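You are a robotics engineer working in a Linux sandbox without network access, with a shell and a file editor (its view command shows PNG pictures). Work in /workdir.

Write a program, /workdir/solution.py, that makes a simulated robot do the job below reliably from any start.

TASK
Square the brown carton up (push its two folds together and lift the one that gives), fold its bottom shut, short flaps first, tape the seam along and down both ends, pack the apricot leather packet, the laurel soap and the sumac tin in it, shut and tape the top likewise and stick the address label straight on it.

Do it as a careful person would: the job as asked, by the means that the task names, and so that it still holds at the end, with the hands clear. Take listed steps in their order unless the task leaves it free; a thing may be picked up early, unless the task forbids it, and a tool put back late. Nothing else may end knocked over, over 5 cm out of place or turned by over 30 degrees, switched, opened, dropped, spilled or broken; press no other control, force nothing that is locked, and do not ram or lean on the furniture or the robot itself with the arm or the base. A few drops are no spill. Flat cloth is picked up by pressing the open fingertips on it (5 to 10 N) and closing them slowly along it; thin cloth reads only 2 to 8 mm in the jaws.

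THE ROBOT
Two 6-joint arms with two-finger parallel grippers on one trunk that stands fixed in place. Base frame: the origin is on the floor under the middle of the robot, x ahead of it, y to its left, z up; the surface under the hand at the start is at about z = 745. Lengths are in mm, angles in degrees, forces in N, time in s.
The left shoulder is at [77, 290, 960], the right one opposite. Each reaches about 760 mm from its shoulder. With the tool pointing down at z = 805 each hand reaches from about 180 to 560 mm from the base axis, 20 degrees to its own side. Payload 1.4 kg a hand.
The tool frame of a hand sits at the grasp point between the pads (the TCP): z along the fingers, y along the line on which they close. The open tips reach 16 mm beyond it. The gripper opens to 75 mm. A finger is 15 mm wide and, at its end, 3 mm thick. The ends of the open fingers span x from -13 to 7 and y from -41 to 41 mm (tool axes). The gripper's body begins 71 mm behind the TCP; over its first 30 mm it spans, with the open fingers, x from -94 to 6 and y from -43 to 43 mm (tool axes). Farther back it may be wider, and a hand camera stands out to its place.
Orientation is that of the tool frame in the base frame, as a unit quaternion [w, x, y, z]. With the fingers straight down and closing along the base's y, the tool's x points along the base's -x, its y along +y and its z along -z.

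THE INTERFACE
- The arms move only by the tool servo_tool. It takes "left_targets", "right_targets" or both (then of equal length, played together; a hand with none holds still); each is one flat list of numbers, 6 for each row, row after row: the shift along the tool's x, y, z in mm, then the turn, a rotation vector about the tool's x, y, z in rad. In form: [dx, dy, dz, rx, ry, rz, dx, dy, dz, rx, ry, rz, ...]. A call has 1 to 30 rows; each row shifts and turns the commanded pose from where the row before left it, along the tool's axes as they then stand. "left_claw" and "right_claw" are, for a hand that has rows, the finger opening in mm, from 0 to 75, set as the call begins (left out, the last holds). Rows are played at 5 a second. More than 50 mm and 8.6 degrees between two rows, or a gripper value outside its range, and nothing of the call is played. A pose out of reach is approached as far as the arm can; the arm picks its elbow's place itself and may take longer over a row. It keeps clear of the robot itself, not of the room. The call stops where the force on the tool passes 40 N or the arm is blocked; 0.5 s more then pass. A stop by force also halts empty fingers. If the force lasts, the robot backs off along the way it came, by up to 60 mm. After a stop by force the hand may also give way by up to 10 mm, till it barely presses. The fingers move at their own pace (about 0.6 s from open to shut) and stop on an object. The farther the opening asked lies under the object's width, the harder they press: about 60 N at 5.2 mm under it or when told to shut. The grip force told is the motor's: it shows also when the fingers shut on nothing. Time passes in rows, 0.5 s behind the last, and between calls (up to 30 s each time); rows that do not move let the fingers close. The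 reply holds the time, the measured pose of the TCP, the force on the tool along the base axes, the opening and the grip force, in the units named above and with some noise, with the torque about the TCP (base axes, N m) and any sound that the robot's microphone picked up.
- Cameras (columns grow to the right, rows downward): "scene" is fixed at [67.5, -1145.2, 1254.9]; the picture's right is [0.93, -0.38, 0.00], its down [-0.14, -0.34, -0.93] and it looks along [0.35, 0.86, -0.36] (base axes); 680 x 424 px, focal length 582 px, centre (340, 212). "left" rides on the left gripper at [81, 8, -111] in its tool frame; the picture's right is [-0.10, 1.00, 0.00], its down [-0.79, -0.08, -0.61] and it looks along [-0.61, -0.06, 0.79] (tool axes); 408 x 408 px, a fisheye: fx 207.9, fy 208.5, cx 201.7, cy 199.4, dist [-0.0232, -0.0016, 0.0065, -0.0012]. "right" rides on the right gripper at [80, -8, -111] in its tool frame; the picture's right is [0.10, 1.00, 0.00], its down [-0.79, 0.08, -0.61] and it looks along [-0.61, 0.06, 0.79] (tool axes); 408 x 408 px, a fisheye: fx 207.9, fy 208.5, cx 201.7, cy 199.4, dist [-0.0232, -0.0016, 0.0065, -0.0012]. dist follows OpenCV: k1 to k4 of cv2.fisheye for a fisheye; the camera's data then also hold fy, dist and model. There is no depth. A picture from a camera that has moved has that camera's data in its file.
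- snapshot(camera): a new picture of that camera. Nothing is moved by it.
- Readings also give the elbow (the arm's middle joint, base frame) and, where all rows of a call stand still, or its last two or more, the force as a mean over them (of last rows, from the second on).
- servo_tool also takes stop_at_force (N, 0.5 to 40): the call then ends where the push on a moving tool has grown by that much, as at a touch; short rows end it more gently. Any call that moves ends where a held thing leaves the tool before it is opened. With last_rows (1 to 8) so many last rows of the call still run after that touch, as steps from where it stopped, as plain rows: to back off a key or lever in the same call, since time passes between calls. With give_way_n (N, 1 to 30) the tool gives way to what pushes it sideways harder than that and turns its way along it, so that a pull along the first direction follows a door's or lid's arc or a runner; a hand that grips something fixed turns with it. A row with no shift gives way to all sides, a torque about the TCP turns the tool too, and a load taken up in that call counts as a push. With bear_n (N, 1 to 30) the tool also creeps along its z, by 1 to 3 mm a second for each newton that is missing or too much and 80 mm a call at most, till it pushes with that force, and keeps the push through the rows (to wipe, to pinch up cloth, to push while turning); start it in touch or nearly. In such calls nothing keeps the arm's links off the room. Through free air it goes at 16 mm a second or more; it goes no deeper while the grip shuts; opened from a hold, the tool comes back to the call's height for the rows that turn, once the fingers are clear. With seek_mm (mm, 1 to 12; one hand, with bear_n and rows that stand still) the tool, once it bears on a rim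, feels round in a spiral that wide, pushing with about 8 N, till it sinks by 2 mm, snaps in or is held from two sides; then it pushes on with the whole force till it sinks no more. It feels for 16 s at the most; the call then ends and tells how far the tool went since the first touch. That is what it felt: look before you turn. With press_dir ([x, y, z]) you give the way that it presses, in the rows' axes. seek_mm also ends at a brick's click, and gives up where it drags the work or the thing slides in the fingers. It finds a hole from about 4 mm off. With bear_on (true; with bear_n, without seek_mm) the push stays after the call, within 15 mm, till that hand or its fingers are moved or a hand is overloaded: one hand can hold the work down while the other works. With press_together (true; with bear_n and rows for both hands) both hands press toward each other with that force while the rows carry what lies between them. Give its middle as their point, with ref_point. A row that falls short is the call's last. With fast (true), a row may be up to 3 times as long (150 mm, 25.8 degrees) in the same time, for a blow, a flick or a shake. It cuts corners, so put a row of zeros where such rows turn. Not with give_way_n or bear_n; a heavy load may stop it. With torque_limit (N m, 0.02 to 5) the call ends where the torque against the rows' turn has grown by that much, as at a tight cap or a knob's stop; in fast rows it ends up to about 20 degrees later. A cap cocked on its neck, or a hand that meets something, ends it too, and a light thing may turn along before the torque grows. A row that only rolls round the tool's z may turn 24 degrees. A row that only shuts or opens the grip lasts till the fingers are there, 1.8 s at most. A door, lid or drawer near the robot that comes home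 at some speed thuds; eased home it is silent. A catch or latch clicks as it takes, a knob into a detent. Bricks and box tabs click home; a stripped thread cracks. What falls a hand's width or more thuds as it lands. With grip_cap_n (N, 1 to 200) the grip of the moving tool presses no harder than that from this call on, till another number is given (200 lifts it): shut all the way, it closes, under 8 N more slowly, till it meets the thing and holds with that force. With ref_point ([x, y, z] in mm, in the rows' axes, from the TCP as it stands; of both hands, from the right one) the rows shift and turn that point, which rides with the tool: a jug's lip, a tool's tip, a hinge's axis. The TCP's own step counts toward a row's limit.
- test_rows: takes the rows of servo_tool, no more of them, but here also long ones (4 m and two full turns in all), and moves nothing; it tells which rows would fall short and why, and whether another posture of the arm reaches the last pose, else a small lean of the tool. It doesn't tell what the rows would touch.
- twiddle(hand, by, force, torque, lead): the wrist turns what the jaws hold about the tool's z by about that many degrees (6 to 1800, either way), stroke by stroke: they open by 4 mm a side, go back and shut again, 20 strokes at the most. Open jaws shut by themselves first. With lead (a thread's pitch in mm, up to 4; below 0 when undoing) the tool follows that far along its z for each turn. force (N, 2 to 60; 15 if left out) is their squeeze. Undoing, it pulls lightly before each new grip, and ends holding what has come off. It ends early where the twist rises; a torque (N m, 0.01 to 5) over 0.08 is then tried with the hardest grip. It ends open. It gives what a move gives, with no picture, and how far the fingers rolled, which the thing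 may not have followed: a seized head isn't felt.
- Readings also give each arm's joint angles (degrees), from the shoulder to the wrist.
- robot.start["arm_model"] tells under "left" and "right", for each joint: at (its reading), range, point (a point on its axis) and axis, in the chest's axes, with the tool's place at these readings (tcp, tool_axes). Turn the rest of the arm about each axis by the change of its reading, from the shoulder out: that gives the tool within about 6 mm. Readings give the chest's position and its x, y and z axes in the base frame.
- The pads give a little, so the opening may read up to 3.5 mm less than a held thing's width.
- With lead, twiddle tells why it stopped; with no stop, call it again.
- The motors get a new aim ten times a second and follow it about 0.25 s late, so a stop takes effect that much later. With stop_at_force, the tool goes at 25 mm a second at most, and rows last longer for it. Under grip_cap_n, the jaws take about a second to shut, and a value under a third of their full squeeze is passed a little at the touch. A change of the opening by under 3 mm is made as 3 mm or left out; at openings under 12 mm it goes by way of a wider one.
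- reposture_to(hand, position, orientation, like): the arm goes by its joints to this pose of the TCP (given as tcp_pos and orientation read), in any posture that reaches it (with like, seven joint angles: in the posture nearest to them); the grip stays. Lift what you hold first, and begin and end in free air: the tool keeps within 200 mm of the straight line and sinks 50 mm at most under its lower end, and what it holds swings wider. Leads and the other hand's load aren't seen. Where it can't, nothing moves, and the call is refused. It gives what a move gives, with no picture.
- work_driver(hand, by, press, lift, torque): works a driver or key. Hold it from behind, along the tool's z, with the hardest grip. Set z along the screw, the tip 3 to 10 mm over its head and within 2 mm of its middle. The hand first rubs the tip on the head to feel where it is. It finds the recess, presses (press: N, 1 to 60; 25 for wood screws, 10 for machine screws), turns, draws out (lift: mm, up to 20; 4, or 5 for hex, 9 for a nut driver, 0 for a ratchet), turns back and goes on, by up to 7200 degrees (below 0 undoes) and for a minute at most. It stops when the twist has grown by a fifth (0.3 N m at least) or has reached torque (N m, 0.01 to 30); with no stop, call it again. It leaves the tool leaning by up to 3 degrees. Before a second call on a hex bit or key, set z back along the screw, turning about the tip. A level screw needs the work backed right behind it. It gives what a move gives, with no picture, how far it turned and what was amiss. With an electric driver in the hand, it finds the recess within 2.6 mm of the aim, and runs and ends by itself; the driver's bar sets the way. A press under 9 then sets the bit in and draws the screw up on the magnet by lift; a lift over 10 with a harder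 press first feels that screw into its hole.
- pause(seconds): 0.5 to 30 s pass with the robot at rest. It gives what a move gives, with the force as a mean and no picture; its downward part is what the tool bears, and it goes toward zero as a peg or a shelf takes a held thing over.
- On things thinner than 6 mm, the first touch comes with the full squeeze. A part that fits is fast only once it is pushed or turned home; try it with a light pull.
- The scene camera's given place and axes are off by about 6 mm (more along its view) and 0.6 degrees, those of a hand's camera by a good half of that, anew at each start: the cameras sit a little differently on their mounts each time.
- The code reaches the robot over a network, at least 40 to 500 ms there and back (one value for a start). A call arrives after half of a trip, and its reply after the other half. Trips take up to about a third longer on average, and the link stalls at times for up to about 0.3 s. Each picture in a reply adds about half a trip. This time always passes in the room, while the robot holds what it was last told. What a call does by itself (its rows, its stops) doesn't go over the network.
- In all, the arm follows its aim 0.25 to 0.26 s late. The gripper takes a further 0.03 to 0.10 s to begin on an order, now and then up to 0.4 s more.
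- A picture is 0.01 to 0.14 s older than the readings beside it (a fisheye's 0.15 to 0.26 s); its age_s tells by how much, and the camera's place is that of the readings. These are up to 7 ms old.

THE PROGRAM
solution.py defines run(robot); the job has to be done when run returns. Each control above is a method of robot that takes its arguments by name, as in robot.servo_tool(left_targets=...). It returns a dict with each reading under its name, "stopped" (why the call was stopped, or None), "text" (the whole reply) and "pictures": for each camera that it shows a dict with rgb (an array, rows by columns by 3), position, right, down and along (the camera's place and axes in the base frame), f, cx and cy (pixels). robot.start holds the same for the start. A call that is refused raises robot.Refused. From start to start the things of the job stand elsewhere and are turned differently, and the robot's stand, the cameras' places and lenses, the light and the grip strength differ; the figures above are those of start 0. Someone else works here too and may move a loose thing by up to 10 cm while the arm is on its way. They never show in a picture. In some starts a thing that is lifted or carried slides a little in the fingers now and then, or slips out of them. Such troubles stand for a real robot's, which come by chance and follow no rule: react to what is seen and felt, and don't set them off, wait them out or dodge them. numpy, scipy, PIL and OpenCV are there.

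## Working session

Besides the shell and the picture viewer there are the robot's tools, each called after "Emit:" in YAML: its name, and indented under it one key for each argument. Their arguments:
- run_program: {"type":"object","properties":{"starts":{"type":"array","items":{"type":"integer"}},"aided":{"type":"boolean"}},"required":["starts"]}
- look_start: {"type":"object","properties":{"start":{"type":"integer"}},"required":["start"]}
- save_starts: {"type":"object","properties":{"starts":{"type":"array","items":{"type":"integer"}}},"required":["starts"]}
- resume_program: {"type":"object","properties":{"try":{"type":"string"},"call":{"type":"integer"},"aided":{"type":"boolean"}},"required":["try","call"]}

Start 0 reads:
time: 0.0
left_tcp_pos: [310.9, 123.0, 1001.6]
left_orientation: [-0.001, 0.001, 1.0, 0.001]
left_wrist_force: [0.3, -0.1, -0.2]
left_torque: [0.0, 0.02, -0.01]
left_grip_width: 74.9
left_grasp_force: 0.1
left_joint angles: [31.0, 16.2, 0.0, 81.0, 82.8, 90.1, 31.0]
left_elbow: [139.9, 252.2, 1213.0]
right_tcp_pos: [291.9, -162.1, 1001.6]
right_orientation: [0.002, 0.0, 1.0, 0.006]
right_wrist_force: [-0.7, -0.1, 0.0]
right_torque: [0.02, 0.0, 0.01]
right_grip_width: 74.9
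right_grasp_force: 0.1
right_joint angles: [26.3, 7.6, 0.0, 91.5, 80.4, 89.5, 26.3]
right_elbow: [108.9, -276.0, 1221.9]
chest position: [-0.0, 0.2, 960.1]
chest axes: [[1.0, -0.0002, 0.0], [0.0002, 1.0, 0.0], [0.0, 0.0, 1.0]]
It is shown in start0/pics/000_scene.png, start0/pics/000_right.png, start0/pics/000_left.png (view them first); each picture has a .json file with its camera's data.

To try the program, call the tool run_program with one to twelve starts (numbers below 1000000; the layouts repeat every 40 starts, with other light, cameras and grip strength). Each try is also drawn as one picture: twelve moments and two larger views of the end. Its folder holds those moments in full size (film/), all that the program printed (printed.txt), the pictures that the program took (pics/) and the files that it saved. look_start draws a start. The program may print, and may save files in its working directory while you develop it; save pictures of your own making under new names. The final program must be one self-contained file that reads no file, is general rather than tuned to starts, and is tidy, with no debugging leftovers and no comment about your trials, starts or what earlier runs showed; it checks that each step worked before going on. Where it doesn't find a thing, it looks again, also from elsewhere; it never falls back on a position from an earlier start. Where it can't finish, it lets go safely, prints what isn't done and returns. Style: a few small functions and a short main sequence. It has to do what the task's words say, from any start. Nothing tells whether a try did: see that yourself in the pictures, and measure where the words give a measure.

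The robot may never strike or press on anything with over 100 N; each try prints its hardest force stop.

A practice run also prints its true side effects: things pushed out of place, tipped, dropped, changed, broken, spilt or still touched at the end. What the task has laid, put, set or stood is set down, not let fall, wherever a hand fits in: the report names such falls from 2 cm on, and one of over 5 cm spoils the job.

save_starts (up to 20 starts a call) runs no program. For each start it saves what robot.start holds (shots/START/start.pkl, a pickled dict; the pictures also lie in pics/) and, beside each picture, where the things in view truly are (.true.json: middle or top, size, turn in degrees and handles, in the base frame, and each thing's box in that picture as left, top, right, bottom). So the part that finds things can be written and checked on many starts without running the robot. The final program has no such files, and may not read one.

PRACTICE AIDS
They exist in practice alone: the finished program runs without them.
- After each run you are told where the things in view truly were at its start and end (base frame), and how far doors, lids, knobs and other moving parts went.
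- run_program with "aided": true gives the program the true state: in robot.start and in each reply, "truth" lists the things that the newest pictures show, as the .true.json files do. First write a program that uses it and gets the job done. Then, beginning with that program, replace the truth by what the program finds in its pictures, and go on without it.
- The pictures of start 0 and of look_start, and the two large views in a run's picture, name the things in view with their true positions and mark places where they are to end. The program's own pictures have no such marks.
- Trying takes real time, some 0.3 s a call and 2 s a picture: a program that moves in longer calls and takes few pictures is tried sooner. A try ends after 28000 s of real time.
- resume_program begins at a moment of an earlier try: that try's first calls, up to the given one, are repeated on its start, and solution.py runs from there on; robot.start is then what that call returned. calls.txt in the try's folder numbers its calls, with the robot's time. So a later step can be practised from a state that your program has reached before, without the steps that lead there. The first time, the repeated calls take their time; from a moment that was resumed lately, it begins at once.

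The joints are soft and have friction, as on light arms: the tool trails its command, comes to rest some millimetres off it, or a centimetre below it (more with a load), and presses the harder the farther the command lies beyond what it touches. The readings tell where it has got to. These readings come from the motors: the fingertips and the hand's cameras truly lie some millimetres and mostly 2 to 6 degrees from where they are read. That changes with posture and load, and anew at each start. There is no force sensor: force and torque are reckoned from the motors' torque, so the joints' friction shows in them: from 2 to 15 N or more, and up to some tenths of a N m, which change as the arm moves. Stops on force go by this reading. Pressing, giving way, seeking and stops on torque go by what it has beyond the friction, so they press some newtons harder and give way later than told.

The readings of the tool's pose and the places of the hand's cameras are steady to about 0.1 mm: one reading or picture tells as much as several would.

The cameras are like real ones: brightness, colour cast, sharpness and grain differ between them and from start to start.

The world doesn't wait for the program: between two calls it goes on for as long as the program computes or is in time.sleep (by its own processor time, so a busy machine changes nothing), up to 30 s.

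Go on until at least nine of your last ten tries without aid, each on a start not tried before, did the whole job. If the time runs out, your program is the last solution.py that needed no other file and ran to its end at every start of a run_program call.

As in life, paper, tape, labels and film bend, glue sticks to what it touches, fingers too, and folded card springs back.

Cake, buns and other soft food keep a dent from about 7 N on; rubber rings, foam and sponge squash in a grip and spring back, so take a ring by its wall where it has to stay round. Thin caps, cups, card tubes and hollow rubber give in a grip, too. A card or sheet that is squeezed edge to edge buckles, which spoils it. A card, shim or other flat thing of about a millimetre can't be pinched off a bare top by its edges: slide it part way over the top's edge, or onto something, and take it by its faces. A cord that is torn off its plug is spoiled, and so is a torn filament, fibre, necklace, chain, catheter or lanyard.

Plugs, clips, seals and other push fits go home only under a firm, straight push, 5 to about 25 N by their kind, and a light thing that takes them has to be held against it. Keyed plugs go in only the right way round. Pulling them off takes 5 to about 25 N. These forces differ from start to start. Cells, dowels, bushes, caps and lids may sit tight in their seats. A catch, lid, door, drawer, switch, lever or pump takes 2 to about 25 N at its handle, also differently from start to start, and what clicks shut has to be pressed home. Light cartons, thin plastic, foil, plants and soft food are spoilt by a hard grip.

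```bash
cd /workdir; ls -laR . | head -50; cat start0/pics/*.json; nproc; free -g; python3 --version
```

```text
.:
total 16
drwxr-xr-x  4 agent agent 4096 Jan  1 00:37 .
drwxr-xr-x 22 root  root  4096 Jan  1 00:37 ..
drwxr-xr-x  2 agent agent 4096 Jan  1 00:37 pics
drwxr-xr-x  3 agent agent 4096 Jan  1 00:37 start0

./pics:
total 8
drwxr-xr-x 2 agent agent 4096 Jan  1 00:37 .
drwxr-xr-x 4 agent agent 4096 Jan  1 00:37 ..

./start0:
total 12
drwxr-xr-x 3 agent agent 4096 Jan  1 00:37 .
drwxr-xr-x 4 agent agent 4096 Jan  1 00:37 ..
drwxr-xr-x 2 agent agent 4096 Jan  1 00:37 pics

./start0/pics:
total 992
drwxr-xr-x 2 agent agent   4096 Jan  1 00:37 .
drwxr-xr-x 3 agent agent   4096 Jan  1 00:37 ..
-rw-r--r-- 1 agent agent    275 Jan  1  1970 000_left.json
-rw-r--r-- 1 agent agent 249606 Jan  1  1970 000_left.png
-rw-r--r-- 1 agent agent    275 Jan  1  1970 000_right.json
-rw-r--r-- 1 agent agent 243777 Jan  1  1970 000_right.png
-rw-r--r-- 1 agent agent    196 Jan  1  1970 000_scene.json
-rw-r--r-- 1 agent agent 495946 Jan  1  1970 000_scene.png
{"position": [231.0, 130.6, 1112.8], "right": [0.0975, 0.9952, 0.0018], "down": [0.7876, -0.0782, 0.6112], "along": [0.6085, -0.0582, -0.7915], "f": 207.9, "cx": 201.7, "cy": 199.4, "fy": 208.5, "dist": [-0.0232, -0.0016, 0.0065, -0.0012], "model": "fisheye", "age_s": 0.198}{"position": [211.2, -170.7, 1112.1], "right": [-0.0988, 0.9951, 0.0105], "down": [0.7844, 0.0714, 0.6162], "along": [0.6123, 0.0692, -0.7876], "f": 207.9, "cx": 201.7, "cy": 199.4, "fy": 208.5, "dist": [-0.0232, -0.0016, 0.0065, -0.0012], "model": "fisheye", "age_s": 0.196}{"position": [67.5, -1145.2, 1254.9], "right": [0.9252, -0.3794, 0.0], "down": [-0.1376, -0.3355, -0.932], "along": [0.3536, 0.8623, -0.3626], "f": 582.5, "cx": 340.0, "cy": 212.0, "age_s":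 0.059}2
               total        used        free      shared  buff/cache   available
Mem:               3           0           3           0           0           3
Swap:              0           0           0
Python 3.13.15
```

View /workdir/start0/pics/000_scene.png

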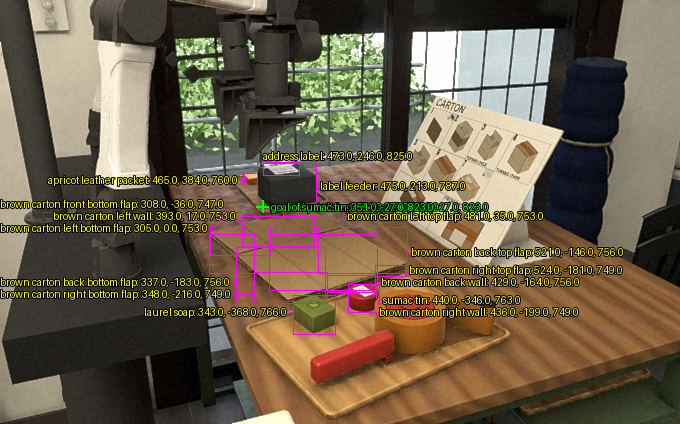

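View /workdir/start0/pics/000_right.png

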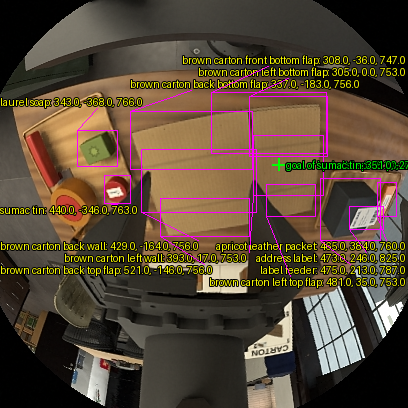

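View /workdir/start0/pics/000_left.png

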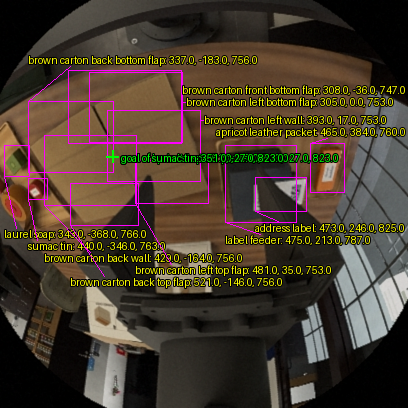

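Emit:
save_starts:
  starts: [0,1,2,3,4,5,6,7,8,9,10,11,12,13,14,15,16,17,18,19]

```text
shots/0: start.pkl, pics/000_scene.true.json, pics/000_right.true.json, pics/000_left.true.json
shots/1: start.pkl, pics/000_scene.true.json, pics/000_right.true.json, pics/000_left.true.json
shots/2: start.pkl, pics/000_scene.true.json, pics/000_right.true.json, pics/000_left.true.json
shots/3: start.pkl, pics/000_scene.true.json, pics/000_right.true.json, pics/000_left.true.json
shots/4: start.pkl, pics/000_scene.true.json, pics/000_right.true.json, pics/000_left.true.json
shots/5: start.pkl, pics/000_scene.true.json, pics/000_right.true.json, pics/000_left.true.json
shots/6: start.pkl, pics/000_scene.true.json, pics/000_right.true.json, pics/000_left.true.json
shots/7: start.pkl, pics/000_scene.true.json, pics/000_right.true.json, pics/000_left.true.json
shots/8: start.pkl, pics/000_scene.true.json, pics/000_right.true.json, pics/000_left.true.json
shots/9: start.pkl, pics/000_scene.true.json, pics/000_right.true.json, pics/000_left.true.json
shots/10: start.pkl, pics/000_scene.true.json, pics/000_right.true.json, pics/000_left.true.json
shots/11: start.pkl, pics/000_scene.true.json, pics/000_right.true.json, pics/000_left.true.json
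shots/12: start.pkl, pics/000_scene.true.json, pics/000_right.true.json, pics/000_left.true.json
shots/13: start.pkl, pics/000_scene.true.json, pics/000_right.true.json, pics/000_left.true.json
shots/14: start.pkl, pics/000_scene.true.json, pics/000_right.true.json, pics/000_left.true.json
shots/15: start.pkl, pics/000_scene.true.json, pics/000_right.true.json, pics/000_left.true.json
shots/16: start.pkl, pics/000_scene.true.json, pics/000_right.true.json, pics/000_left.true.json
shots/17: start.pkl, pics/000_scene.true.json, pics/000_right.true.json, pics/000_left.true.json
shots/18: start.pkl, pics/000_scene.true.json, pics/000_right.true.json, pics/000_left.true.json
shots/19: start.pkl, pics/000_scene.true.json, pics/000_right.true.json, pics/000_left.true.json
```

Emit:
look_start:
  start: 1

```text
time: 0.0
left_tcp_pos: [219.1, 509.5, 1000.9]
left_orientation: [-0.004, -0.001, 1.0, 0.01]
left_wrist_force: [0.6, -0.1, 0.3]
left_torque: [0.02, 0.01, 0.02]
left_grip_width: 74.9
left_grasp_force: 0.1
left_joint angles: [-45.3, 3.9, 0.0, 95.9, 79.7, 91.1, -45.2]
left_elbow: [86.9, 327.0, 1223.1]
right_tcp_pos: [263.9, -72.9, 1001.1]
right_orientation: [0.002, -0.001, 1.0, -0.002]
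right_wrist_force: [-0.1, 0.7, 0.5]
right_torque: [0.01, -0.02, 0.04]
right_grip_width: 74.9
right_grasp_force: 0.1
right_joint angles: [42.7, 14.4, 0.0, 83.5, 82.1, 90.3, 42.5]
right_elbow: [122.8, -242.0, 1216.0]
chest position: [0.0, 0.1, 959.9]
chest axes: [[1.0, -0.0002, 0.0], [0.0002, 1.0, 0.0], [0.0, 0.0, 1.0]]
pictures: runs/002_start1/pics/000_scene.png, runs/002_start1/pics/000_right.png, runs/002_start1/pics/000_left.png
```

```bash
cd /workdir; python3 -c "
import json,pickle
d=json.load(open('shots/0/pics/000_scene.true.json'))
print(json.dumps(d)[:9000])
s=pickle.load(open('shots/0/start.pkl','rb'))
for k,v in s.items():
    if k!='pictures': print(k, v)
print({k:{kk:(vv if kk!='rgb' else vv.shape) for kk,vv in v.items()} for k,v in s['pictures'].items()})
"; ls shots/0/pics; pip list 2>/dev/null
```

```text
{"time_s": 0.0, "things": [{"name": "apricot leather packet", "centre": [465.0, 384.0, 760.0], "size": [110.0, 50.0, 20.0], "yaw": -177.0, "tilt": 0, "foot_top_z": [750.0, 770.0], "box": [244, 173, 257, 185]}, {"name": "brown carton inside", "top": [351.0, -27.0, 823.0], "size": [208.0, 138.0], "yaw": -79.0}, {"name": "laurel soap", "centre": [343.0, -368.0, 766.0], "size": [58.0, 46.0, 32.0], "yaw": -74.0, "tilt": 0, "foot_top_z": [750.0, 782.0], "box": [293, 295, 335, 334]}, {"name": "sumac tin", "centre": [440.0, -346.0, 763.0], "size": [54.0, 54.0, 26.0], "yaw": -78.0, "tilt": 0, "foot_top_z": [750.0, 776.0], "box": [348, 284, 379, 312]}, {"name": "address label", "centre": [473.0, 246.0, 825.0], "size": [62.0, 100.0, 0.0], "yaw": -177.0, "tilt": 0, "foot_top_z": [824.0, 826.0], "box": [263, 162, 299, 175]}, {"name": "brown carton back bottom flap", "centre": [337.0, -183.0, 756.0], "handles": [[315.0, -223.0, 756.0]], "moves": "turns", "axis": [0.2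, -0.98, 0.0], "pivot": [375.0, -175.0, 756.0], "now": 0.0, "shut_open": [90.0, 0.0], "box": [236, 247, 325, 301]}, {"name": "brown carton right bottom flap", "centre": [348.0, -216.0, 749.0], "handles": [[314.0, -199.0, 749.0]], "moves": "turns", "axis": [-0.2, 0.98, -0.03], "pivot": [385.0, -209.0, 749.0], "now": -0.0, "shut_open": [90.0, 0.0], "box": [254, 272, 327, 303]}, {"name": "brown carton left bottom flap", "centre": [305.0, 0.0, 753.0], "handles": [[280.0, -30.0, 754.0]], "moves": "turns", "axis": [0.2, -0.98, 0.03], "pivot": [342.0, 7.0, 753.0], "now": 0.0, "shut_open": [90.0, 0.0], "box": [210, 225, 270, 255]}, {"name": "brown carton left wall", "centre": [393.0, 17.0, 753.0], "moves": "turns", "axis": [-0.98, -0.2, 0.0], "pivot": [408.0, -56.0, 754.0], "now": 2.0, "shut_open": [90.0, 0.0], "box": [242, 216, 314, 246]}, {"name": "brown carton back wall", "centre": [429.0, -164.0, 756.0], "moves": "turns", "axis": [-0.98, -0.2, 0.0], "pivot": [451.0, -272.0, 754.0], "now": 178.0, "shut_open": [90.0, 0.0], "box": [269, 234, 377, 290]}, {"name": "label feeder", "centre": [475.0, 213.0, 787.0], "size": [120.0, 118.0, 75.0], "yaw": -177.0, "tilt": 0, "foot_top_z": [750.0, 825.0], "box": [257, 163, 316, 209]}, {"name": "brown carton front bottom flap", "centre": [308.0, -36.0, 747.0], "handles": [[272.0, -7.0, 747.0]], "moves": "turns", "axis": [-0.2, 0.98, 0.0], "pivot": [345.0, -28.0, 747.0], "now": 0.0, "shut_open": [90.0, 0.0], "box": [209, 234, 254, 273]}, {"name": "brown carton right wall", "centre": [436.0, -199.0, 749.0], "moves": "turns", "axis": [-0.98, -0.2, 0.0], "pivot": [421.0, -125.0, 748.0], "now": 2.0, "shut_open": [90.0, 0.0], "box": [327, 275, 375, 292]}, {"name": "brown carton left top flap", "centre": [481.0, 35.0, 753.0], "handles": [[510.0,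 41.0, 753.0]], "moves": "turns", "axis": [-0.2, 0.98, -0.03], "pivot": [444.0, 27.0, 753.0], "now": 0.0, "shut_open": [90.0, 0.0], "box": [283, 210, 343, 235]}, {"name": "brown carton back top flap", "centre": [521.0, -146.0, 756.0], "handles": [[550.0, -140.0, 756.0]], "moves": "turns", "axis": [-0.2, 0.98, 0.0], "pivot": [484.0, -153.0, 756.0], "now": 0.0, "shut_open": [90.0, 0.0], "box": [318, 227, 407, 273]}, {"name": "brown carton right top flap", "centre": [524.0, -181.0, 749.0], "handles": [[554.0, -175.0, 749.0]], "moves": "turns", "axis": [0.2, -0.98, 0.03], "pivot": [487.0, -188.0, 749.0], "now": -0.0, "shut_open": [90.0, 0.0], "box": [375, 265, 405, 276]}]}
stopped None
text time: 0.0
left_tcp_pos: [310.9, 123.0, 1001.6]
left_orientation: [-0.001, 0.001, 1.0, 0.001]
left_wrist_force: [0.3, -0.1, -0.2]
left_torque: [0.0, 0.02, -0.01]
left_grip_width: 74.9
left_grasp_force: 0.1
left_joint angles: [31.0, 16.2, 0.0, 81.0, 82.8, 90.1, 31.0]
left_elbow: [139.9, 252.2, 1213.0]
right_tcp_pos: [291.9, -162.1, 1001.6]
right_orientation: [0.002, 0.0, 1.0, 0.006]
right_wrist_force: [-0.7, -0.1, 0.0]
right_torque: [0.02, 0.0, 0.01]
right_grip_width: 74.9
right_grasp_force: 0.1
right_joint angles: [26.3, 7.6, 0.0, 91.5, 80.4, 89.5, 26.3]
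right_elbow: [108.9, -276.0, 1221.9]
chest position: [-0.0, 0.2, 960.1]
chest axes: [[1.0, -0.0002, 0.0], [0.0002, 1.0, 0.0], [0.0, 0.0, 1.0]]
time 0.0
left_tcp_pos [310.9, 123.0, 1001.6]
left_orientation [-0.001, 0.001, 1.0, 0.001]
left_wrist_force [0.3, -0.1, -0.2]
left_torque [0.0, 0.02, -0.01]
left_grip_width 74.9
left_grasp_force 0.1
left_joint angles [31.0, 16.2, 0.0, 81.0, 82.8, 90.1, 31.0]
left_elbow [139.9, 252.2, 1213.0]
right_tcp_pos [291.9, -162.1, 1001.6]
right_orientation [0.002, 0.0, 1.0, 0.006]
right_wrist_force [-0.7, -0.1, 0.0]
right_torque [0.02, 0.0, 0.01]
right_grip_width 74.9
right_grasp_force 0.1
right_joint angles [26.3, 7.6, 0.0, 91.5, 80.4, 89.5, 26.3]
right_elbow [108.9, -276.0, 1221.9]
chest position [-0.0, 0.2, 960.1]
chest axes [[1.0, -0.0002, 0.0], [0.0002, 1.0, 0.0], [0.0, 0.0, 1.0]]
arm_model {'left': {'at': [31.03, 16.24, 0.0, 81.03, 82.85, 90.08, 30.98], 'range': [[-148.0, 173.0], [-88.0, 118.0], [0.0, 0.0], [2.0, 175.0], [-88.0, 88.0], [2.0, 178.0], [-118.0, 118.0]], 'point': [[60.0, 300.0, -40.9], [77.1, 289.7, 0.0], [77.1, 289.7, 0.0], [140.4, 251.6, 253.5], [355.2, 122.4, 282.0], [388.9, 102.2, 207.9], [355.0, 122.6, 172.7]], 'axis': [[0.0, 0.0, -1.0], [0.5154, 0.8569, 0.0], [0.0, 0.0, 0.0], [0.5154, 0.8569, 0.0], [0.5154, 0.8569, 0.0], [0.8569, -0.5154, -0.002], [0.0011, -0.0022, 1.0]], 'slides': [False, False, False, False, False, False, False], 'tcp': [310.9, 122.9, 41.7], 'tool_axes': [[-1.0, 0.0008, 0.0011], [0.0008, 1.0, 0.0022], [-0.0011, 0.0022, -1.0]]}, 'right': {'at': [26.28, 7.63, 0.0, 91.47, 80.4, 89.52, 26.26], 'range': [[-148.0, 173.0], [-88.0, 118.0], [0.0, 0.0], [2.0, 175.0], [-88.0, 88.0], [2.0, 178.0], [-118.0, 118.0]], 'point': [[60.0, -300.0, -40.9], [77.9, -291.1, 0.0], [77.9, -291.1, 0.0], [109.4, -275.6, 261.7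], [334.8, -164.3, 282.2], [370.8, -146.5, 208.5], [335.5, -163.6, 172.9]], 'axis': [[0.0, 0.0, 1.0], [-0.4427, 0.8967, 0.0], [0.0, 0.0, 0.0], [-0.4427, 0.8967, 0.0], [-0.4427, 0.8967, 0.0], [-0.8966, -0.4427, -0.0086], [0.004, 0.0114, -0.9999]], 'slides': [False, False, False, False, False, False, False], 'tcp': [292.0, -162.2, 41.7], 'tool_axes': [[-1.0, -0.0003, -0.004], [-0.0003, 0.9999, 0.0114], [0.004, 0.0114, -0.9999]]}}
{'scene': {'position': array([   67.5, -1145.2,  1254.9]), 'right': array([ 0.9252, -0.3794,  0.    ]), 'down': array([-0.1376, -0.3355, -0.932 ]), 'along': array([ 0.3536,  0.8623, -0.3626]), 'f': 582.5, 'cx': 340.0, 'cy': 212.0, 'age_s': 0.059, 'rgb': (424, 680, 3)}, 'right': {'position': array([ 211.2, -170.7, 1112.1]), 'right': array([-0.0988,  0.9951,  0.0105]), 'down': array([0.7844, 0.0714, 0.6162]), 'along': array([ 0.6123,  0.0692, -0.7876]), 'f': 207.9, 'cx': 201.7, 'cy': 199.4, 'fy': 208.5, 'dist': array([-0.0232, -0.0016,  0.0065, -0.0012]), 'model': 'fisheye', 'age_s': 0.196, 'rgb': (408, 408, 3)}, 'left': {'position': array([ 231. ,  130.6, 1112.8]), 'right': array([0.0975, 0.9952, 0.0018]), 'down': array([ 0.7876, -0.0782,  0.6112]), 'along': array([ 0.6085, -0.0582, -0.7915]), 'f': 207.9, 'cx': 201.7, 'cy': 199.4, 'fy': 208.5, 'dist': array([-0.0232, -0.0016,  0.0065, -0.0012]), 'model': 'fisheye', 'age_s': 0.198, 'rgb': (408, 408, 3)}}
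000_left.json
000_left.png
000_left.true.json
000_right.json
000_right.png
000_right.true.json
000_scene.json
000_scene.png
000_scene.true.json
```

View /workdir/runs/002_start1/pics/000_scene.png

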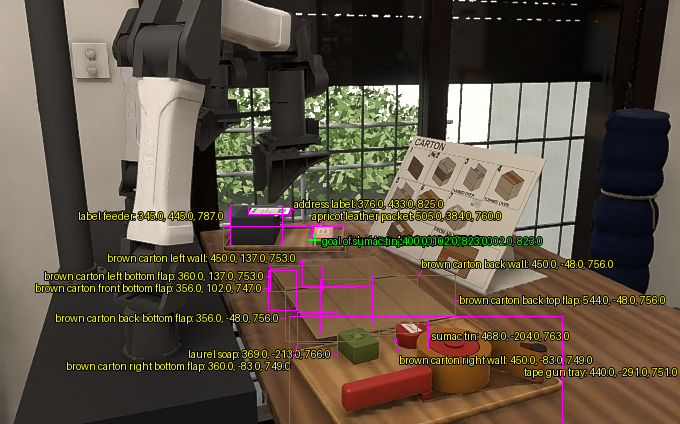

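```bash
cd /workdir; mkdir -p v; python3 -c "
import pickle,cv2,numpy as np
for st in (0,1):
    s=pickle.load(open(f'shots/{st}/start.pkl','rb'))
    im=s['pictures']['scene']['rgb'][:,:,::-1]
    cv2.imwrite(f'v/s{st}.png',cv2.resize(im[80:424,180:600],None,fx=3,fy=3,interpolation=cv2.INTER_CUBIC))
    im=s['pictures']['right']['rgb'][:,:,::-1]
    cv2.imwrite(f'v/r{st}.png',cv2.resize(im,None,fx=2.5,fy=2.5,interpolation=cv2.INTER_CUBIC))
"
python3 - <<'E'
import json
for st in range(20):
    T={}
    for c in ('scene','left','right'):
        for t in json.load(open(f'/workdir/shots/{st}/pics/000_{c}.true.json'))['things']: T[t['name']]=t
    print(st)
    for n,t in T.items():
        if 'flap' in n or 'wall' in n: continue
        print('   ',n,t.get('centre',t.get('top')),t.get('size'),t.get('yaw'))
E
```

```text
0
    apricot leather packet [465.0, 384.0, 760.0] [110.0, 50.0, 20.0] -177.0
    brown carton inside [351.0, -27.0, 823.0] [208.0, 138.0] -79.0
    laurel soap [343.0, -368.0, 766.0] [58.0, 46.0, 32.0] -74.0
    sumac tin [440.0, -346.0, 763.0] [54.0, 54.0, 26.0] -78.0
    address label [473.0, 246.0, 825.0] [62.0, 100.0, 0.0] -177.0
    label feeder [475.0, 213.0, 787.0] [120.0, 118.0, 75.0] -177.0
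1
    apricot leather packet [505.0, 384.0, 760.0] [110.0, 50.0, 20.0] 69.0
    brown carton inside [400.0, 102.0, 823.0] [208.0, 138.0] -90.0
    laurel soap [369.0, -213.0, 766.0] [58.0, 46.0, 32.0] -82.0
    sumac tin [468.0, -204.0, 763.0] [54.0, 54.0, 26.0] -86.0
    address label [376.0, 433.0, 825.0] [62.0, 100.0, 0.0] 69.0
    label feeder [345.0, 445.0, 787.0] [120.0, 118.0, 75.0] 69.0
    label tray [416.0, 418.0, 751.0] [180.0, 300.0, 12.0] 69.0
    tape gun tray [440.0, -291.0, 751.0] [250.0, 340.0, 12.0] -86.0
2
    apricot leather packet [303.0, 278.0, 760.0] [110.0, 50.0, 20.0] -106.0
    brown carton inside [369.0, -52.0, 823.0] [208.0, 138.0] -91.0
    laurel soap [296.0, -395.0, 766.0] [58.0, 46.0, 32.0] -81.0
    sumac tin [396.0, -386.0, 763.0] [54.0, 54.0, 26.0] -85.0
    address label [436.0, 240.0, 825.0] [62.0, 100.0, 0.0] -106.0
    label tray [395.0, 252.0, 751.0] [180.0, 300.0, 12.0] -106.0
    label feeder [468.0, 231.0, 787.0] [120.0, 118.0, 75.0] -106.0
3
    apricot leather packet [493.0, 368.0, 760.0] [110.0, 50.0, 20.0] -177.0
    brown carton inside [376.0, 0.0, 823.0] [208.0, 138.0] -106.0
    laurel soap [368.0, -363.0, 766.0] [58.0, 46.0, 32.0] -93.0
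    sumac tin [467.0, -374.0, 763.0] [54.0, 54.0, 26.0] -97.0
    address label [500.0, 230.0, 825.0] [62.0, 100.0, 0.0] -177.0
    label feeder [502.0, 197.0, 787.0] [120.0, 118.0, 75.0] -177.0
    label tray [498.0, 273.0, 751.0] [180.0, 300.0, 12.0] -177.0
    tape gun tray [422.0, -453.0, 751.0] [250.0, 340.0, 12.0] -97.0
4
    apricot leather packet [354.0, 259.0, 760.0] [110.0, 50.0, 20.0] -79.0
    brown carton inside [401.0, -6.0, 823.0] [208.0, 138.0] -103.0
    laurel soap [389.0, -330.0, 766.0] [58.0, 46.0, 32.0] -92.0
    sumac tin [488.0, -339.0, 763.0] [54.0, 54.0, 26.0] -96.0
    address label [490.0, 286.0, 825.0] [62.0, 100.0, 0.0] -79.0
    label tray [448.0, 277.0, 751.0] [180.0, 300.0, 12.0] -79.0
    label feeder [522.0, 292.0, 787.0] [120.0, 118.0, 75.0] -79.0
5
    brown carton [450.0, -47.0, 747.0] [220.0, 111.0, 4.0] -82.0
    apricot leather packet [489.0, 293.0, 760.0] [110.0, 50.0, 20.0] -98.0
    brown carton inside [400.0, -54.0, 823.0] [208.0, 138.0] -82.0
    laurel soap [362.0, -362.0, 766.0] [58.0, 46.0, 32.0] -88.0
    sumac tin [462.0, -364.0, 763.0] [54.0, 54.0, 26.0] -92.0
    address label [625.0, 275.0, 825.0] [62.0, 100.0, 0.0] -98.0
    balcony door left sash [589.0, 541.0, 1107.0] None None
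6
    apricot leather packet [455.0, 277.0, 760.0] [110.0, 50.0, 20.0] -80.0
    brown carton inside [328.0, -54.0, 823.0] [208.0, 138.0] -107.0
    laurel soap [295.0, -411.0, 766.0] [58.0, 46.0, 32.0] -86.0
    sumac tin [395.0, -409.0, 763.0] [54.0, 54.0, 26.0] -90.0
    address label [591.0, 300.0, 825.0] [62.0, 100.0, 0.0] -80.0
7
    apricot leather packet [354.0, 422.0, 760.0] [110.0, 50.0, 20.0] 172.0
    brown carton inside [398.0, -18.0, 823.0] [208.0, 138.0] -90.0
    laurel soap [422.0, -321.0, 766.0] [58.0, 46.0, 32.0] -85.0
    sumac tin [522.0, -317.0, 763.0] [54.0, 54.0, 26.0] -89.0
    address label [335.0, 285.0, 825.0] [62.0, 100.0, 0.0] 172.0
    label feeder [331.0, 253.0, 787.0] [120.0, 118.0, 75.0] 172.0
    label tray [341.0, 328.0, 751.0] [180.0, 300.0, 12.0] 172.0
8
    apricot leather packet [429.0, 305.0, 760.0] [110.0, 50.0, 20.0] 84.0
    brown carton inside [348.0, -10.0, 823.0] [208.0, 138.0] -77.0
    laurel soap [475.0, -489.0, 766.0] [58.0, 46.0, 32.0] 117.0
    sumac tin [383.0, -529.0, 763.0] [54.0, 54.0, 26.0] 113.0
    address label [291.0, 319.0, 825.0] [62.0, 100.0, 0.0] 84.0
    red tape gun [367.0, -395.0, 779.0] [307.0, 125.0, 58.0] -157.0
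    tape gun tray [383.0, -437.0, 751.0] [250.0, 340.0, 12.0] 113.0
    label feeder [259.0, 322.0, 787.0] [120.0, 118.0, 75.0] 84.0
    label tray [334.0, 314.0, 751.0] [180.0, 300.0, 12.0] 84.0
9
    apricot leather packet [500.0, 423.0, 760.0] [110.0, 50.0, 20.0] -72.0
    brown carton inside [479.0, 140.0, 823.0] [208.0, 138.0] -89.0
    laurel soap [572.0, -366.0, 766.0] [58.0, 46.0, 32.0] 92.0
    sumac tin [472.0, -364.0, 763.0] [54.0, 54.0, 26.0] 88.0
    address label [631.0, 465.0, 825.0] [62.0, 100.0, 0.0] -72.0
    red tape gun [513.0, -236.0, 779.0] [307.0, 125.0, 58.0] 178.0
    tape gun tray [510.0, -280.0, 751.0] [250.0, 340.0, 12.0] 88.0
10
    apricot leather packet [448.0, 409.0, 760.0] [110.0, 50.0, 20.0] 125.0
    brown carton inside [376.0, -12.0, 823.0] [208.0, 138.0] -93.0
    laurel soap [427.0, -319.0, 766.0] [58.0, 46.0, 32.0] -90.0
    sumac tin [527.0, -324.0, 763.0] [54.0, 54.0, 26.0] -94.0
    address label [335.0, 330.0, 825.0] [62.0, 100.0, 0.0] 125.0
    label feeder [308.0, 312.0, 787.0] [120.0, 118.0, 75.0] 125.0
    label tray [370.0, 355.0, 751.0] [180.0, 300.0, 12.0] 125.0
11
    apricot leather packet [543.0, 440.0, 760.0] [110.0, 50.0, 20.0] -94.0
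    brown carton inside [406.0, 134.0, 823.0] [208.0, 138.0] -103.0
    laurel soap [522.0, -385.0, 766.0] [58.0, 46.0, 32.0] 78.0
    sumac tin [425.0, -359.0, 763.0] [54.0, 54.0, 26.0] 74.0
    address label [680.0, 429.0, 825.0] [62.0, 100.0, 0.0] -94.0
    red tape gun [495.0, -245.0, 779.0] [307.0, 125.0, 58.0] 164.0
    tape gun tray [482.0, -287.0, 751.0] [250.0, 340.0, 12.0] 74.0
12
    apricot leather packet [453.0, 384.0, 760.0] [110.0, 50.0, 20.0] -163.0
    brown carton inside [454.0, -32.0, 823.0] [208.0, 138.0] -87.0
    laurel soap [398.0, -347.0, 766.0] [58.0, 46.0, 32.0] -82.0
    sumac tin [498.0, -338.0, 763.0] [54.0, 54.0, 26.0] -86.0
    address label [492.0, 252.0, 825.0] [62.0, 100.0, 0.0] -163.0
    label feeder [502.0, 220.0, 787.0] [120.0, 118.0, 75.0] -163.0
    label tray [480.0, 293.0, 751.0] [180.0, 300.0, 12.0] -163.0
    tape gun tray [469.0, -425.0, 751.0] [250.0, 340.0, 12.0] -86.0
13
    apricot leather packet [555.0, 328.0, 760.0] [110.0, 50.0, 20.0] 111.0
    brown carton inside [395.0, 10.0, 823.0] [208.0, 138.0] -108.0
    laurel soap [347.0, -355.0, 766.0] [58.0, 46.0, 32.0] -84.0
    sumac tin [446.0, -349.0, 763.0] [54.0, 54.0, 26.0] -88.0
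    address label [427.0, 278.0, 825.0] [62.0, 100.0, 0.0] 111.0
    label feeder [396.0, 266.0, 787.0] [120.0, 118.0, 75.0] 111.0
14
    apricot leather packet [402.0, 390.0, 760.0] [110.0, 50.0, 20.0] -170.0
    brown carton inside [446.0, -24.0, 823.0] [208.0, 138.0] -90.0
    laurel soap [360.0, -362.0, 766.0] [58.0, 46.0, 32.0] -90.0
    sumac tin [460.0, -366.0, 763.0] [54.0, 54.0, 26.0] -94.0
    address label [427.0, 255.0, 825.0] [62.0, 100.0, 0.0] -170.0
    label feeder [433.0, 222.0, 787.0] [120.0, 118.0, 75.0] -170.0
    label tray [420.0, 297.0, 751.0] [180.0, 300.0, 12.0] -170.0
15
    apricot leather packet [491.0, 377.0, 760.0] [110.0, 50.0, 20.0] 176.0
    brown carton inside [393.0, -41.0, 823.0] [208.0, 138.0] -96.0
    laurel soap [388.0, -364.0, 766.0] [58.0, 46.0, 32.0] -92.0
    sumac tin [487.0, -372.0, 763.0] [54.0, 54.0, 26.0] -96.0
    address label [481.0, 239.0, 825.0] [62.0, 100.0, 0.0] 176.0
    label feeder [479.0, 206.0, 787.0] [120.0, 118.0, 75.0] 176.0
    label tray [484.0, 282.0, 751.0] [180.0, 300.0, 12.0] 176.0
    tape gun tray [444.0, -453.0, 751.0] [250.0, 340.0, 12.0] -96.0
16
    apricot leather packet [512.0, 205.0, 760.0] [110.0, 50.0, 20.0] 25.0
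    brown carton inside [447.0, -25.0, 823.0] [208.0, 138.0] -102.0
    laurel soap [419.0, -349.0, 766.0] [58.0, 46.0, 32.0] -99.0
    sumac tin [517.0, -369.0, 763.0] [54.0, 54.0, 26.0] -103.0
    address label [454.0, 330.0, 825.0] [62.0, 100.0, 0.0] 25.0
    label feeder [440.0, 360.0, 787.0] [120.0, 118.0, 75.0] 25.0
    balcony door left sash [589.0, 541.0, 1107.0] None None
    label tray [472.0, 291.0, 751.0] [180.0, 300.0, 12.0] 25.0
17
    apricot leather packet [475.0, 269.0, 760.0] [110.0, 50.0, 20.0] -79.0
    brown carton inside [413.0, 11.0, 823.0] [208.0, 138.0] -114.0
    laurel soap [357.0, -364.0, 766.0] [58.0, 46.0, 32.0] -89.0
    sumac tin [457.0, -367.0, 763.0] [54.0, 54.0, 26.0] -93.0
    address label [611.0, 296.0, 825.0] [62.0, 100.0, 0.0] -79.0
18
    apricot leather packet [364.0, 280.0, 760.0] [110.0, 50.0, 20.0] -90.0
    brown carton inside [400.0, 2.0, 823.0] [208.0, 138.0] -90.0
    laurel soap [399.0, -300.0, 766.0] [58.0, 46.0, 32.0] -88.0
    sumac tin [499.0, -301.0, 763.0] [54.0, 54.0, 26.0] -92.0
    address label [502.0, 279.0, 825.0] [62.0, 100.0, 0.0] -90.0
    label tray [459.0, 279.0, 751.0] [180.0, 300.0, 12.0] -90.0
    label feeder [535.0, 279.0, 787.0] [120.0, 118.0, 75.0] -90.0
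19
    apricot leather packet [358.0, 205.0, 760.0] [110.0, 50.0, 20.0] -5.0
    brown carton inside [354.0, -42.0, 823.0] [208.0, 138.0] -67.0
    laurel soap [395.0, -375.0, 766.0] [58.0, 46.0, 32.0] -85.0
    sumac tin [495.0, -371.0, 763.0] [54.0, 54.0, 26.0] -89.0
    address label [370.0, 342.0, 825.0] [62.0, 100.0, 0.0] -5.0
    label tray [366.0, 300.0, 751.0] [180.0, 300.0, 12.0] -5.0
    label feeder [373.0, 375.0, 787.0] [120.0, 118.0, 75.0] -5.0
```

View /workdir/v/s0.png

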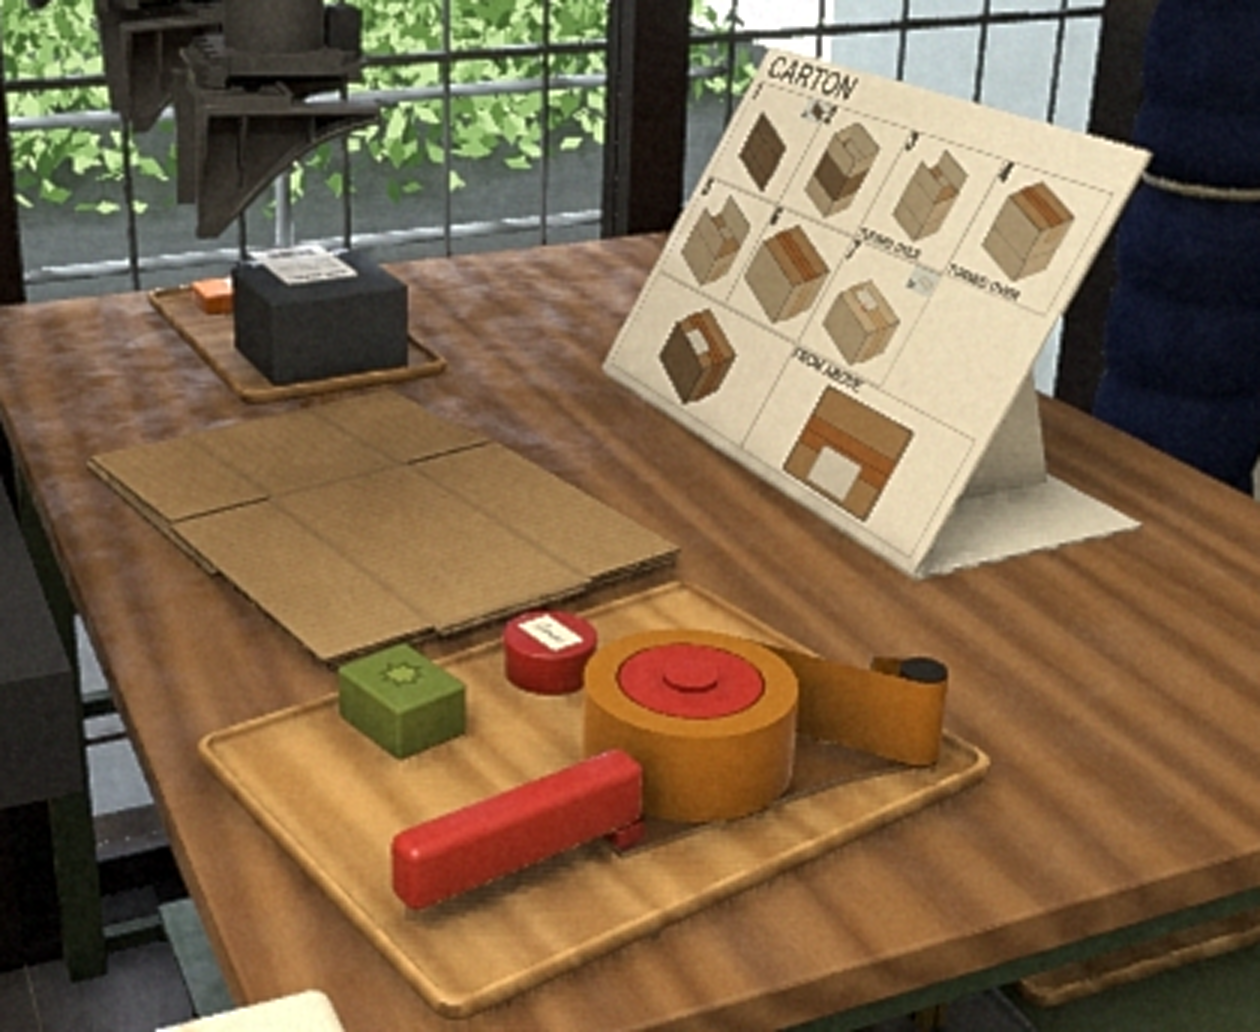

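View /workdir/v/r0.png

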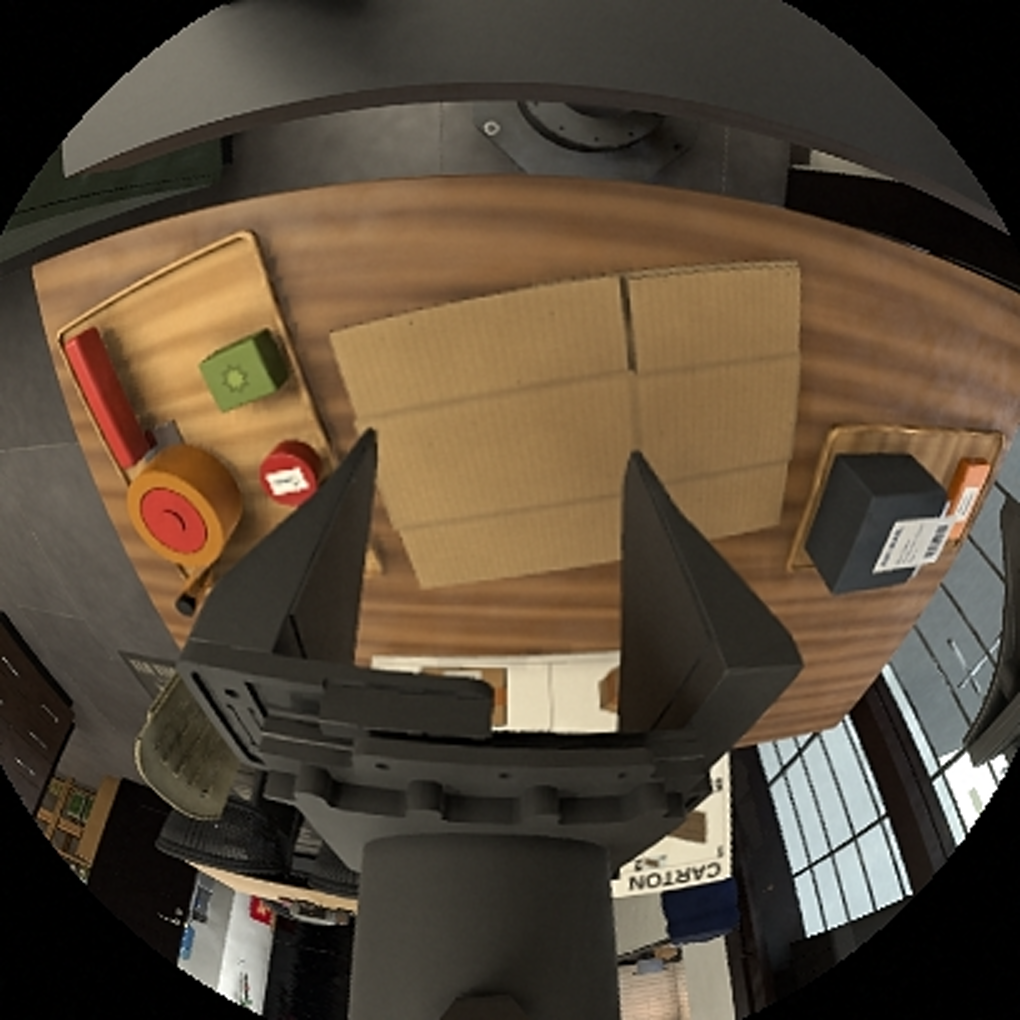

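Emit:
save_starts:
  starts: [20,21,22,23,24,25,26,27,28,29,30,31,32,33,34,35,36,37,38,39]

```text
shots/20: start.pkl, pics/000_scene.true.json, pics/000_right.true.json, pics/000_left.true.json
shots/21: start.pkl, pics/000_scene.true.json, pics/000_right.true.json, pics/000_left.true.json
shots/22: start.pkl, pics/000_scene.true.json, pics/000_right.true.json, pics/000_left.true.json
shots/23: start.pkl, pics/000_scene.true.json, pics/000_right.true.json, pics/000_left.true.json
shots/24: start.pkl, pics/000_scene.true.json, pics/000_right.true.json, pics/000_left.true.json
shots/25: start.pkl, pics/000_scene.true.json, pics/000_right.true.json, pics/000_left.true.json
shots/26: start.pkl, pics/000_scene.true.json, pics/000_right.true.json, pics/000_left.true.json
shots/27: start.pkl, pics/000_scene.true.json, pics/000_right.true.json, pics/000_left.true.json
shots/28: start.pkl, pics/000_scene.true.json, pics/000_right.true.json, pics/000_left.true.json
shots/29: start.pkl, pics/000_scene.true.json, pics/000_right.true.json, pics/000_left.true.json
shots/30: start.pkl, pics/000_scene.true.json, pics/000_right.true.json, pics/000_left.true.json
shots/31: start.pkl, pics/000_scene.true.json, pics/000_right.true.json, pics/000_left.true.json
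shots/32: start.pkl, pics/000_scene.true.json, pics/000_right.true.json, pics/000_left.true.json
shots/33: start.pkl, pics/000_scene.true.json, pics/000_right.true.json, pics/000_left.true.json
shots/34: start.pkl, pics/000_scene.true.json, pics/000_right.true.json, pics/000_left.true.json
shots/35: start.pkl, pics/000_scene.true.json, pics/000_right.true.json, pics/000_left.true.json
shots/36: start.pkl, pics/000_scene.true.json, pics/000_right.true.json, pics/000_left.true.json
shots/37: start.pkl, pics/000_scene.true.json, pics/000_right.true.json, pics/000_left.true.json
shots/38: start.pkl, pics/000_scene.true.json, pics/000_right.true.json, pics/000_left.true.json
shots/39: start.pkl, pics/000_scene.true.json, pics/000_right.true.json, pics/000_left.true.json
```

```bash
cd /workdir; python3 - <<'E'
import json,pickle,numpy as np,cv2
for st in range(40):
    T={}
    for c in ('scene','left','right'):
        for t in json.load(open(f'/workdir/shots/{st}/pics/000_{c}.true.json'))['things']: T[t['name']]=t
    s=pickle.load(open(f'shots/{st}/start.pkl','rb'))
    def f(n):
        t=T.get(n)
        if not t: return '-'
        c=t.get('centre',t.get('top'))
        return '%d,%d,%d'%(c[0],c[1],t['yaw'])
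    print(st,'C',f('brown carton inside'),'| soap',f('laurel soap'),'tin',f('sumac tin'),'gun',f('red tape gun'),'| pk',f('apricot leather packet'),'lab',f('address label'), 'cam',np.round(s['pictures']['scene']['position']).astype(int).tolist())
ims=[]
for st in range(20):
    s=pickle.load(open(f'shots/{st}/start.pkl','rb'))
    im=cv2.resize(s['pictures']['scene']['rgb'][:,:,::-1],None,fx=.55,fy=.55,interpolation=cv2.INTER_AREA).copy()
    cv2.putText(im,str(st),(5,20),0,.7,(0,255,255),2)
    ims.append(im)
cv2.imwrite('v/m.png',np.vstack([np.hstack(ims[i*4:i*4+4]) for i in range(5)]))
E
```

```text
0 C 351,-27,-79 | soap 343,-368,-74 tin 440,-346,-78 gun - | pk 465,384,-177 lab 473,246,-177 cam [68, -1145, 1255]
1 C 400,102,-90 | soap 369,-213,-82 tin 468,-204,-86 gun - | pk 505,384,69 lab 376,433,69 cam [59, -1007, 1215]
2 C 369,-52,-91 | soap 296,-395,-81 tin 396,-386,-85 gun - | pk 303,278,-106 lab 436,240,-106 cam [14, -829, 1106]
3 C 376,0,-106 | soap 368,-363,-93 tin 467,-374,-97 gun - | pk 493,368,-177 lab 500,230,-177 cam [296, 31, 1810]
4 C 401,-6,-103 | soap 389,-330,-92 tin 488,-339,-96 gun - | pk 354,259,-79 lab 490,286,-79 cam [-59, -1134, 1185]
5 C 400,-54,-82 | soap 362,-362,-88 tin 462,-364,-92 gun - | pk 489,293,-98 lab 625,275,-98 cam [463, -767, 1408]
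6 C 328,-54,-107 | soap 295,-411,-86 tin 395,-409,-90 gun - | pk 455,277,-80 lab 591,300,-80 cam [332, -1184, 1436]
7 C 398,-18,-90 | soap 422,-321,-85 tin 522,-317,-89 gun - | pk 354,422,172 lab 335,285,172 cam [144, 211, 1786]
8 C 348,-10,-77 | soap 475,-489,117 tin 383,-529,113 gun 367,-395,-157 | pk 429,305,84 lab 291,319,84 cam [-136, -1213, 1339]
9 C 479,140,-89 | soap 572,-366,92 tin 472,-364,88 gun 513,-236,178 | pk 500,423,-72 lab 631,465,-72 cam [-87, -697, 1149]
10 C 376,-12,-93 | soap 427,-319,-90 tin 527,-324,-94 gun - | pk 448,409,125 lab 335,330,125 cam [-40, -1073, 1343]
11 C 406,134,-103 | soap 522,-385,78 tin 425,-359,74 gun 495,-245,164 | pk 543,440,-94 lab 680,429,-94 cam [304, -620, 1624]
12 C 454,-32,-87 | soap 398,-347,-82 tin 498,-338,-86 gun - | pk 453,384,-163 lab 492,252,-163 cam [-23, -686, 1189]
13 C 395,10,-108 | soap 347,-355,-84 tin 446,-349,-88 gun - | pk 555,328,111 lab 427,278,111 cam [272, -861, 1095]
14 C 446,-24,-90 | soap 360,-362,-90 tin 460,-366,-94 gun - | pk 402,390,-170 lab 427,255,-170 cam [-115, -1007, 1384]
15 C 393,-41,-96 | soap 388,-364,-92 tin 487,-372,-96 gun - | pk 491,377,176 lab 481,239,176 cam [91, 50, 2140]
16 C 447,-25,-102 | soap 419,-349,-99 tin 517,-369,-103 gun - | pk 512,205,25 lab 454,330,25 cam [-326, -939, 1238]
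17 C 413,11,-114 | soap 357,-364,-89 tin 457,-367,-93 gun - | pk 475,269,-79 lab 611,296,-79 cam [554, -878, 1071]
18 C 400,2,-90 | soap 399,-300,-88 tin 499,-301,-92 gun - | pk 364,280,-90 lab 502,279,-90 cam [-26, -676, 1296]
19 C 354,-42,-67 | soap 395,-375,-85 tin 495,-371,-89 gun - | pk 358,205,-5 lab 370,342,-5 cam [-14, -762, 1165]
20 C 391,-32,-94 | soap 349,-347,-85 tin 449,-343,-89 gun - | pk 360,362,-135 lab 458,265,-135 cam [84, 128, 1765]
21 C 440,234,-115 | soap 504,-294,86 tin 405,-283,82 gun 458,-159,172 | pk 682,570,102 lab 547,541,102 cam [189, 103, 1893]
22 C 423,-32,-96 | soap 380,-350,-95 tin 479,-363,-99 gun - | pk 494,357,135 lab 395,260,135 cam [33, -66, 2106]
23 C 400,-35,-118 | soap 350,-377,-94 tin 450,-388,-98 gun - | pk 514,251,94 lab 376,242,94 cam [188, -837, 1236]
24 C 458,-36,-70 | soap 344,-358,-87 tin 444,-357,-91 gun - | pk 415,207,-15 lab 452,340,-15 cam [338, -836, 1186]
25 C 370,-49,-80 | soap 353,-368,-92 tin 452,-376,-96 gun - | pk 547,269,81 lab 411,290,81 cam [-64, -721, 1162]
26 C 400,2,-90 | soap 385,-317,-93 tin 485,-326,-97 gun - | pk 477,382,-157 lab 531,255,-157 cam [-114, -981, 1377]
27 C 342,9,-100 | soap 374,-347,-79 tin 473,-333,-83 gun - | pk 483,296,-88 lab 620,300,-88 cam [294, 22, 1788]
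28 C 428,-15,-85 | soap 372,-371,-70 tin 467,-342,-74 gun - | pk 518,276,92 lab 381,271,92 cam [68, -1157, 1169]
29 C 389,-34,-104 | soap 431,-376,-93 tin 531,-386,-97 gun - | pk 604,288,79 lab 469,314,79 cam [134, -1, 2146]
30 C 345,-15,-79 | soap 374,-352,-79 tin 473,-338,-83 gun - | pk 456,301,-94 lab 594,292,-94 cam [65, -1177, 1160]
31 C 407,-6,-97 | soap 383,-315,-93 tin 482,-325,-97 gun 430,-449,-7 | pk 342,209,-15 lab 379,342,-15 cam [35, -142, 2136]
32 C 377,-2,-85 | soap 389,-360,-78 tin 488,-344,-82 gun - | pk 446,192,1 lab 443,329,1 cam [3, -703, 1240]
33 C 447,76,-82 | soap 394,-248,-98 tin 492,-268,-102 gun - | pk 499,406,-94 lab 637,397,-94 cam [164, -1096, 1150]
34 C 428,-32,-68 | soap 422,-377,-78 tin 521,-360,-82 gun - | pk 379,254,-58 lab 497,326,-58 cam [91, -786, 1147]
35 C 528,191,-116 | soap 579,-356,93 tin 479,-356,89 gun 518,-227,179 | pk 439,438,-50 lab 545,527,-50 cam [241, 138, 1894]
36 C 390,-3,-92 | soap 387,-308,-88 tin 487,-309,-92 gun 447,-437,-2 | pk 456,265,-67 lab 582,320,-67 cam [141, -784, 1098]
37 C 423,236,-88 | soap 518,-239,99 tin 418,-250,95 gun 444,-117,-175 | pk 443,517,-78 lab 578,546,-78 cam [141, -17, 1792]
38 C 344,-50,-87 | soap 428,-367,-87 tin 528,-366,-91 gun 489,-495,-1 | pk 585,323,99 lab 449,301,99 cam [146, 35, 1842]
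39 C 399,-34,-96 | soap 355,-367,-85 tin 455,-362,-89 gun - | pk 642,292,90 lab 504,292,90 cam [94, 159, 1791]
```

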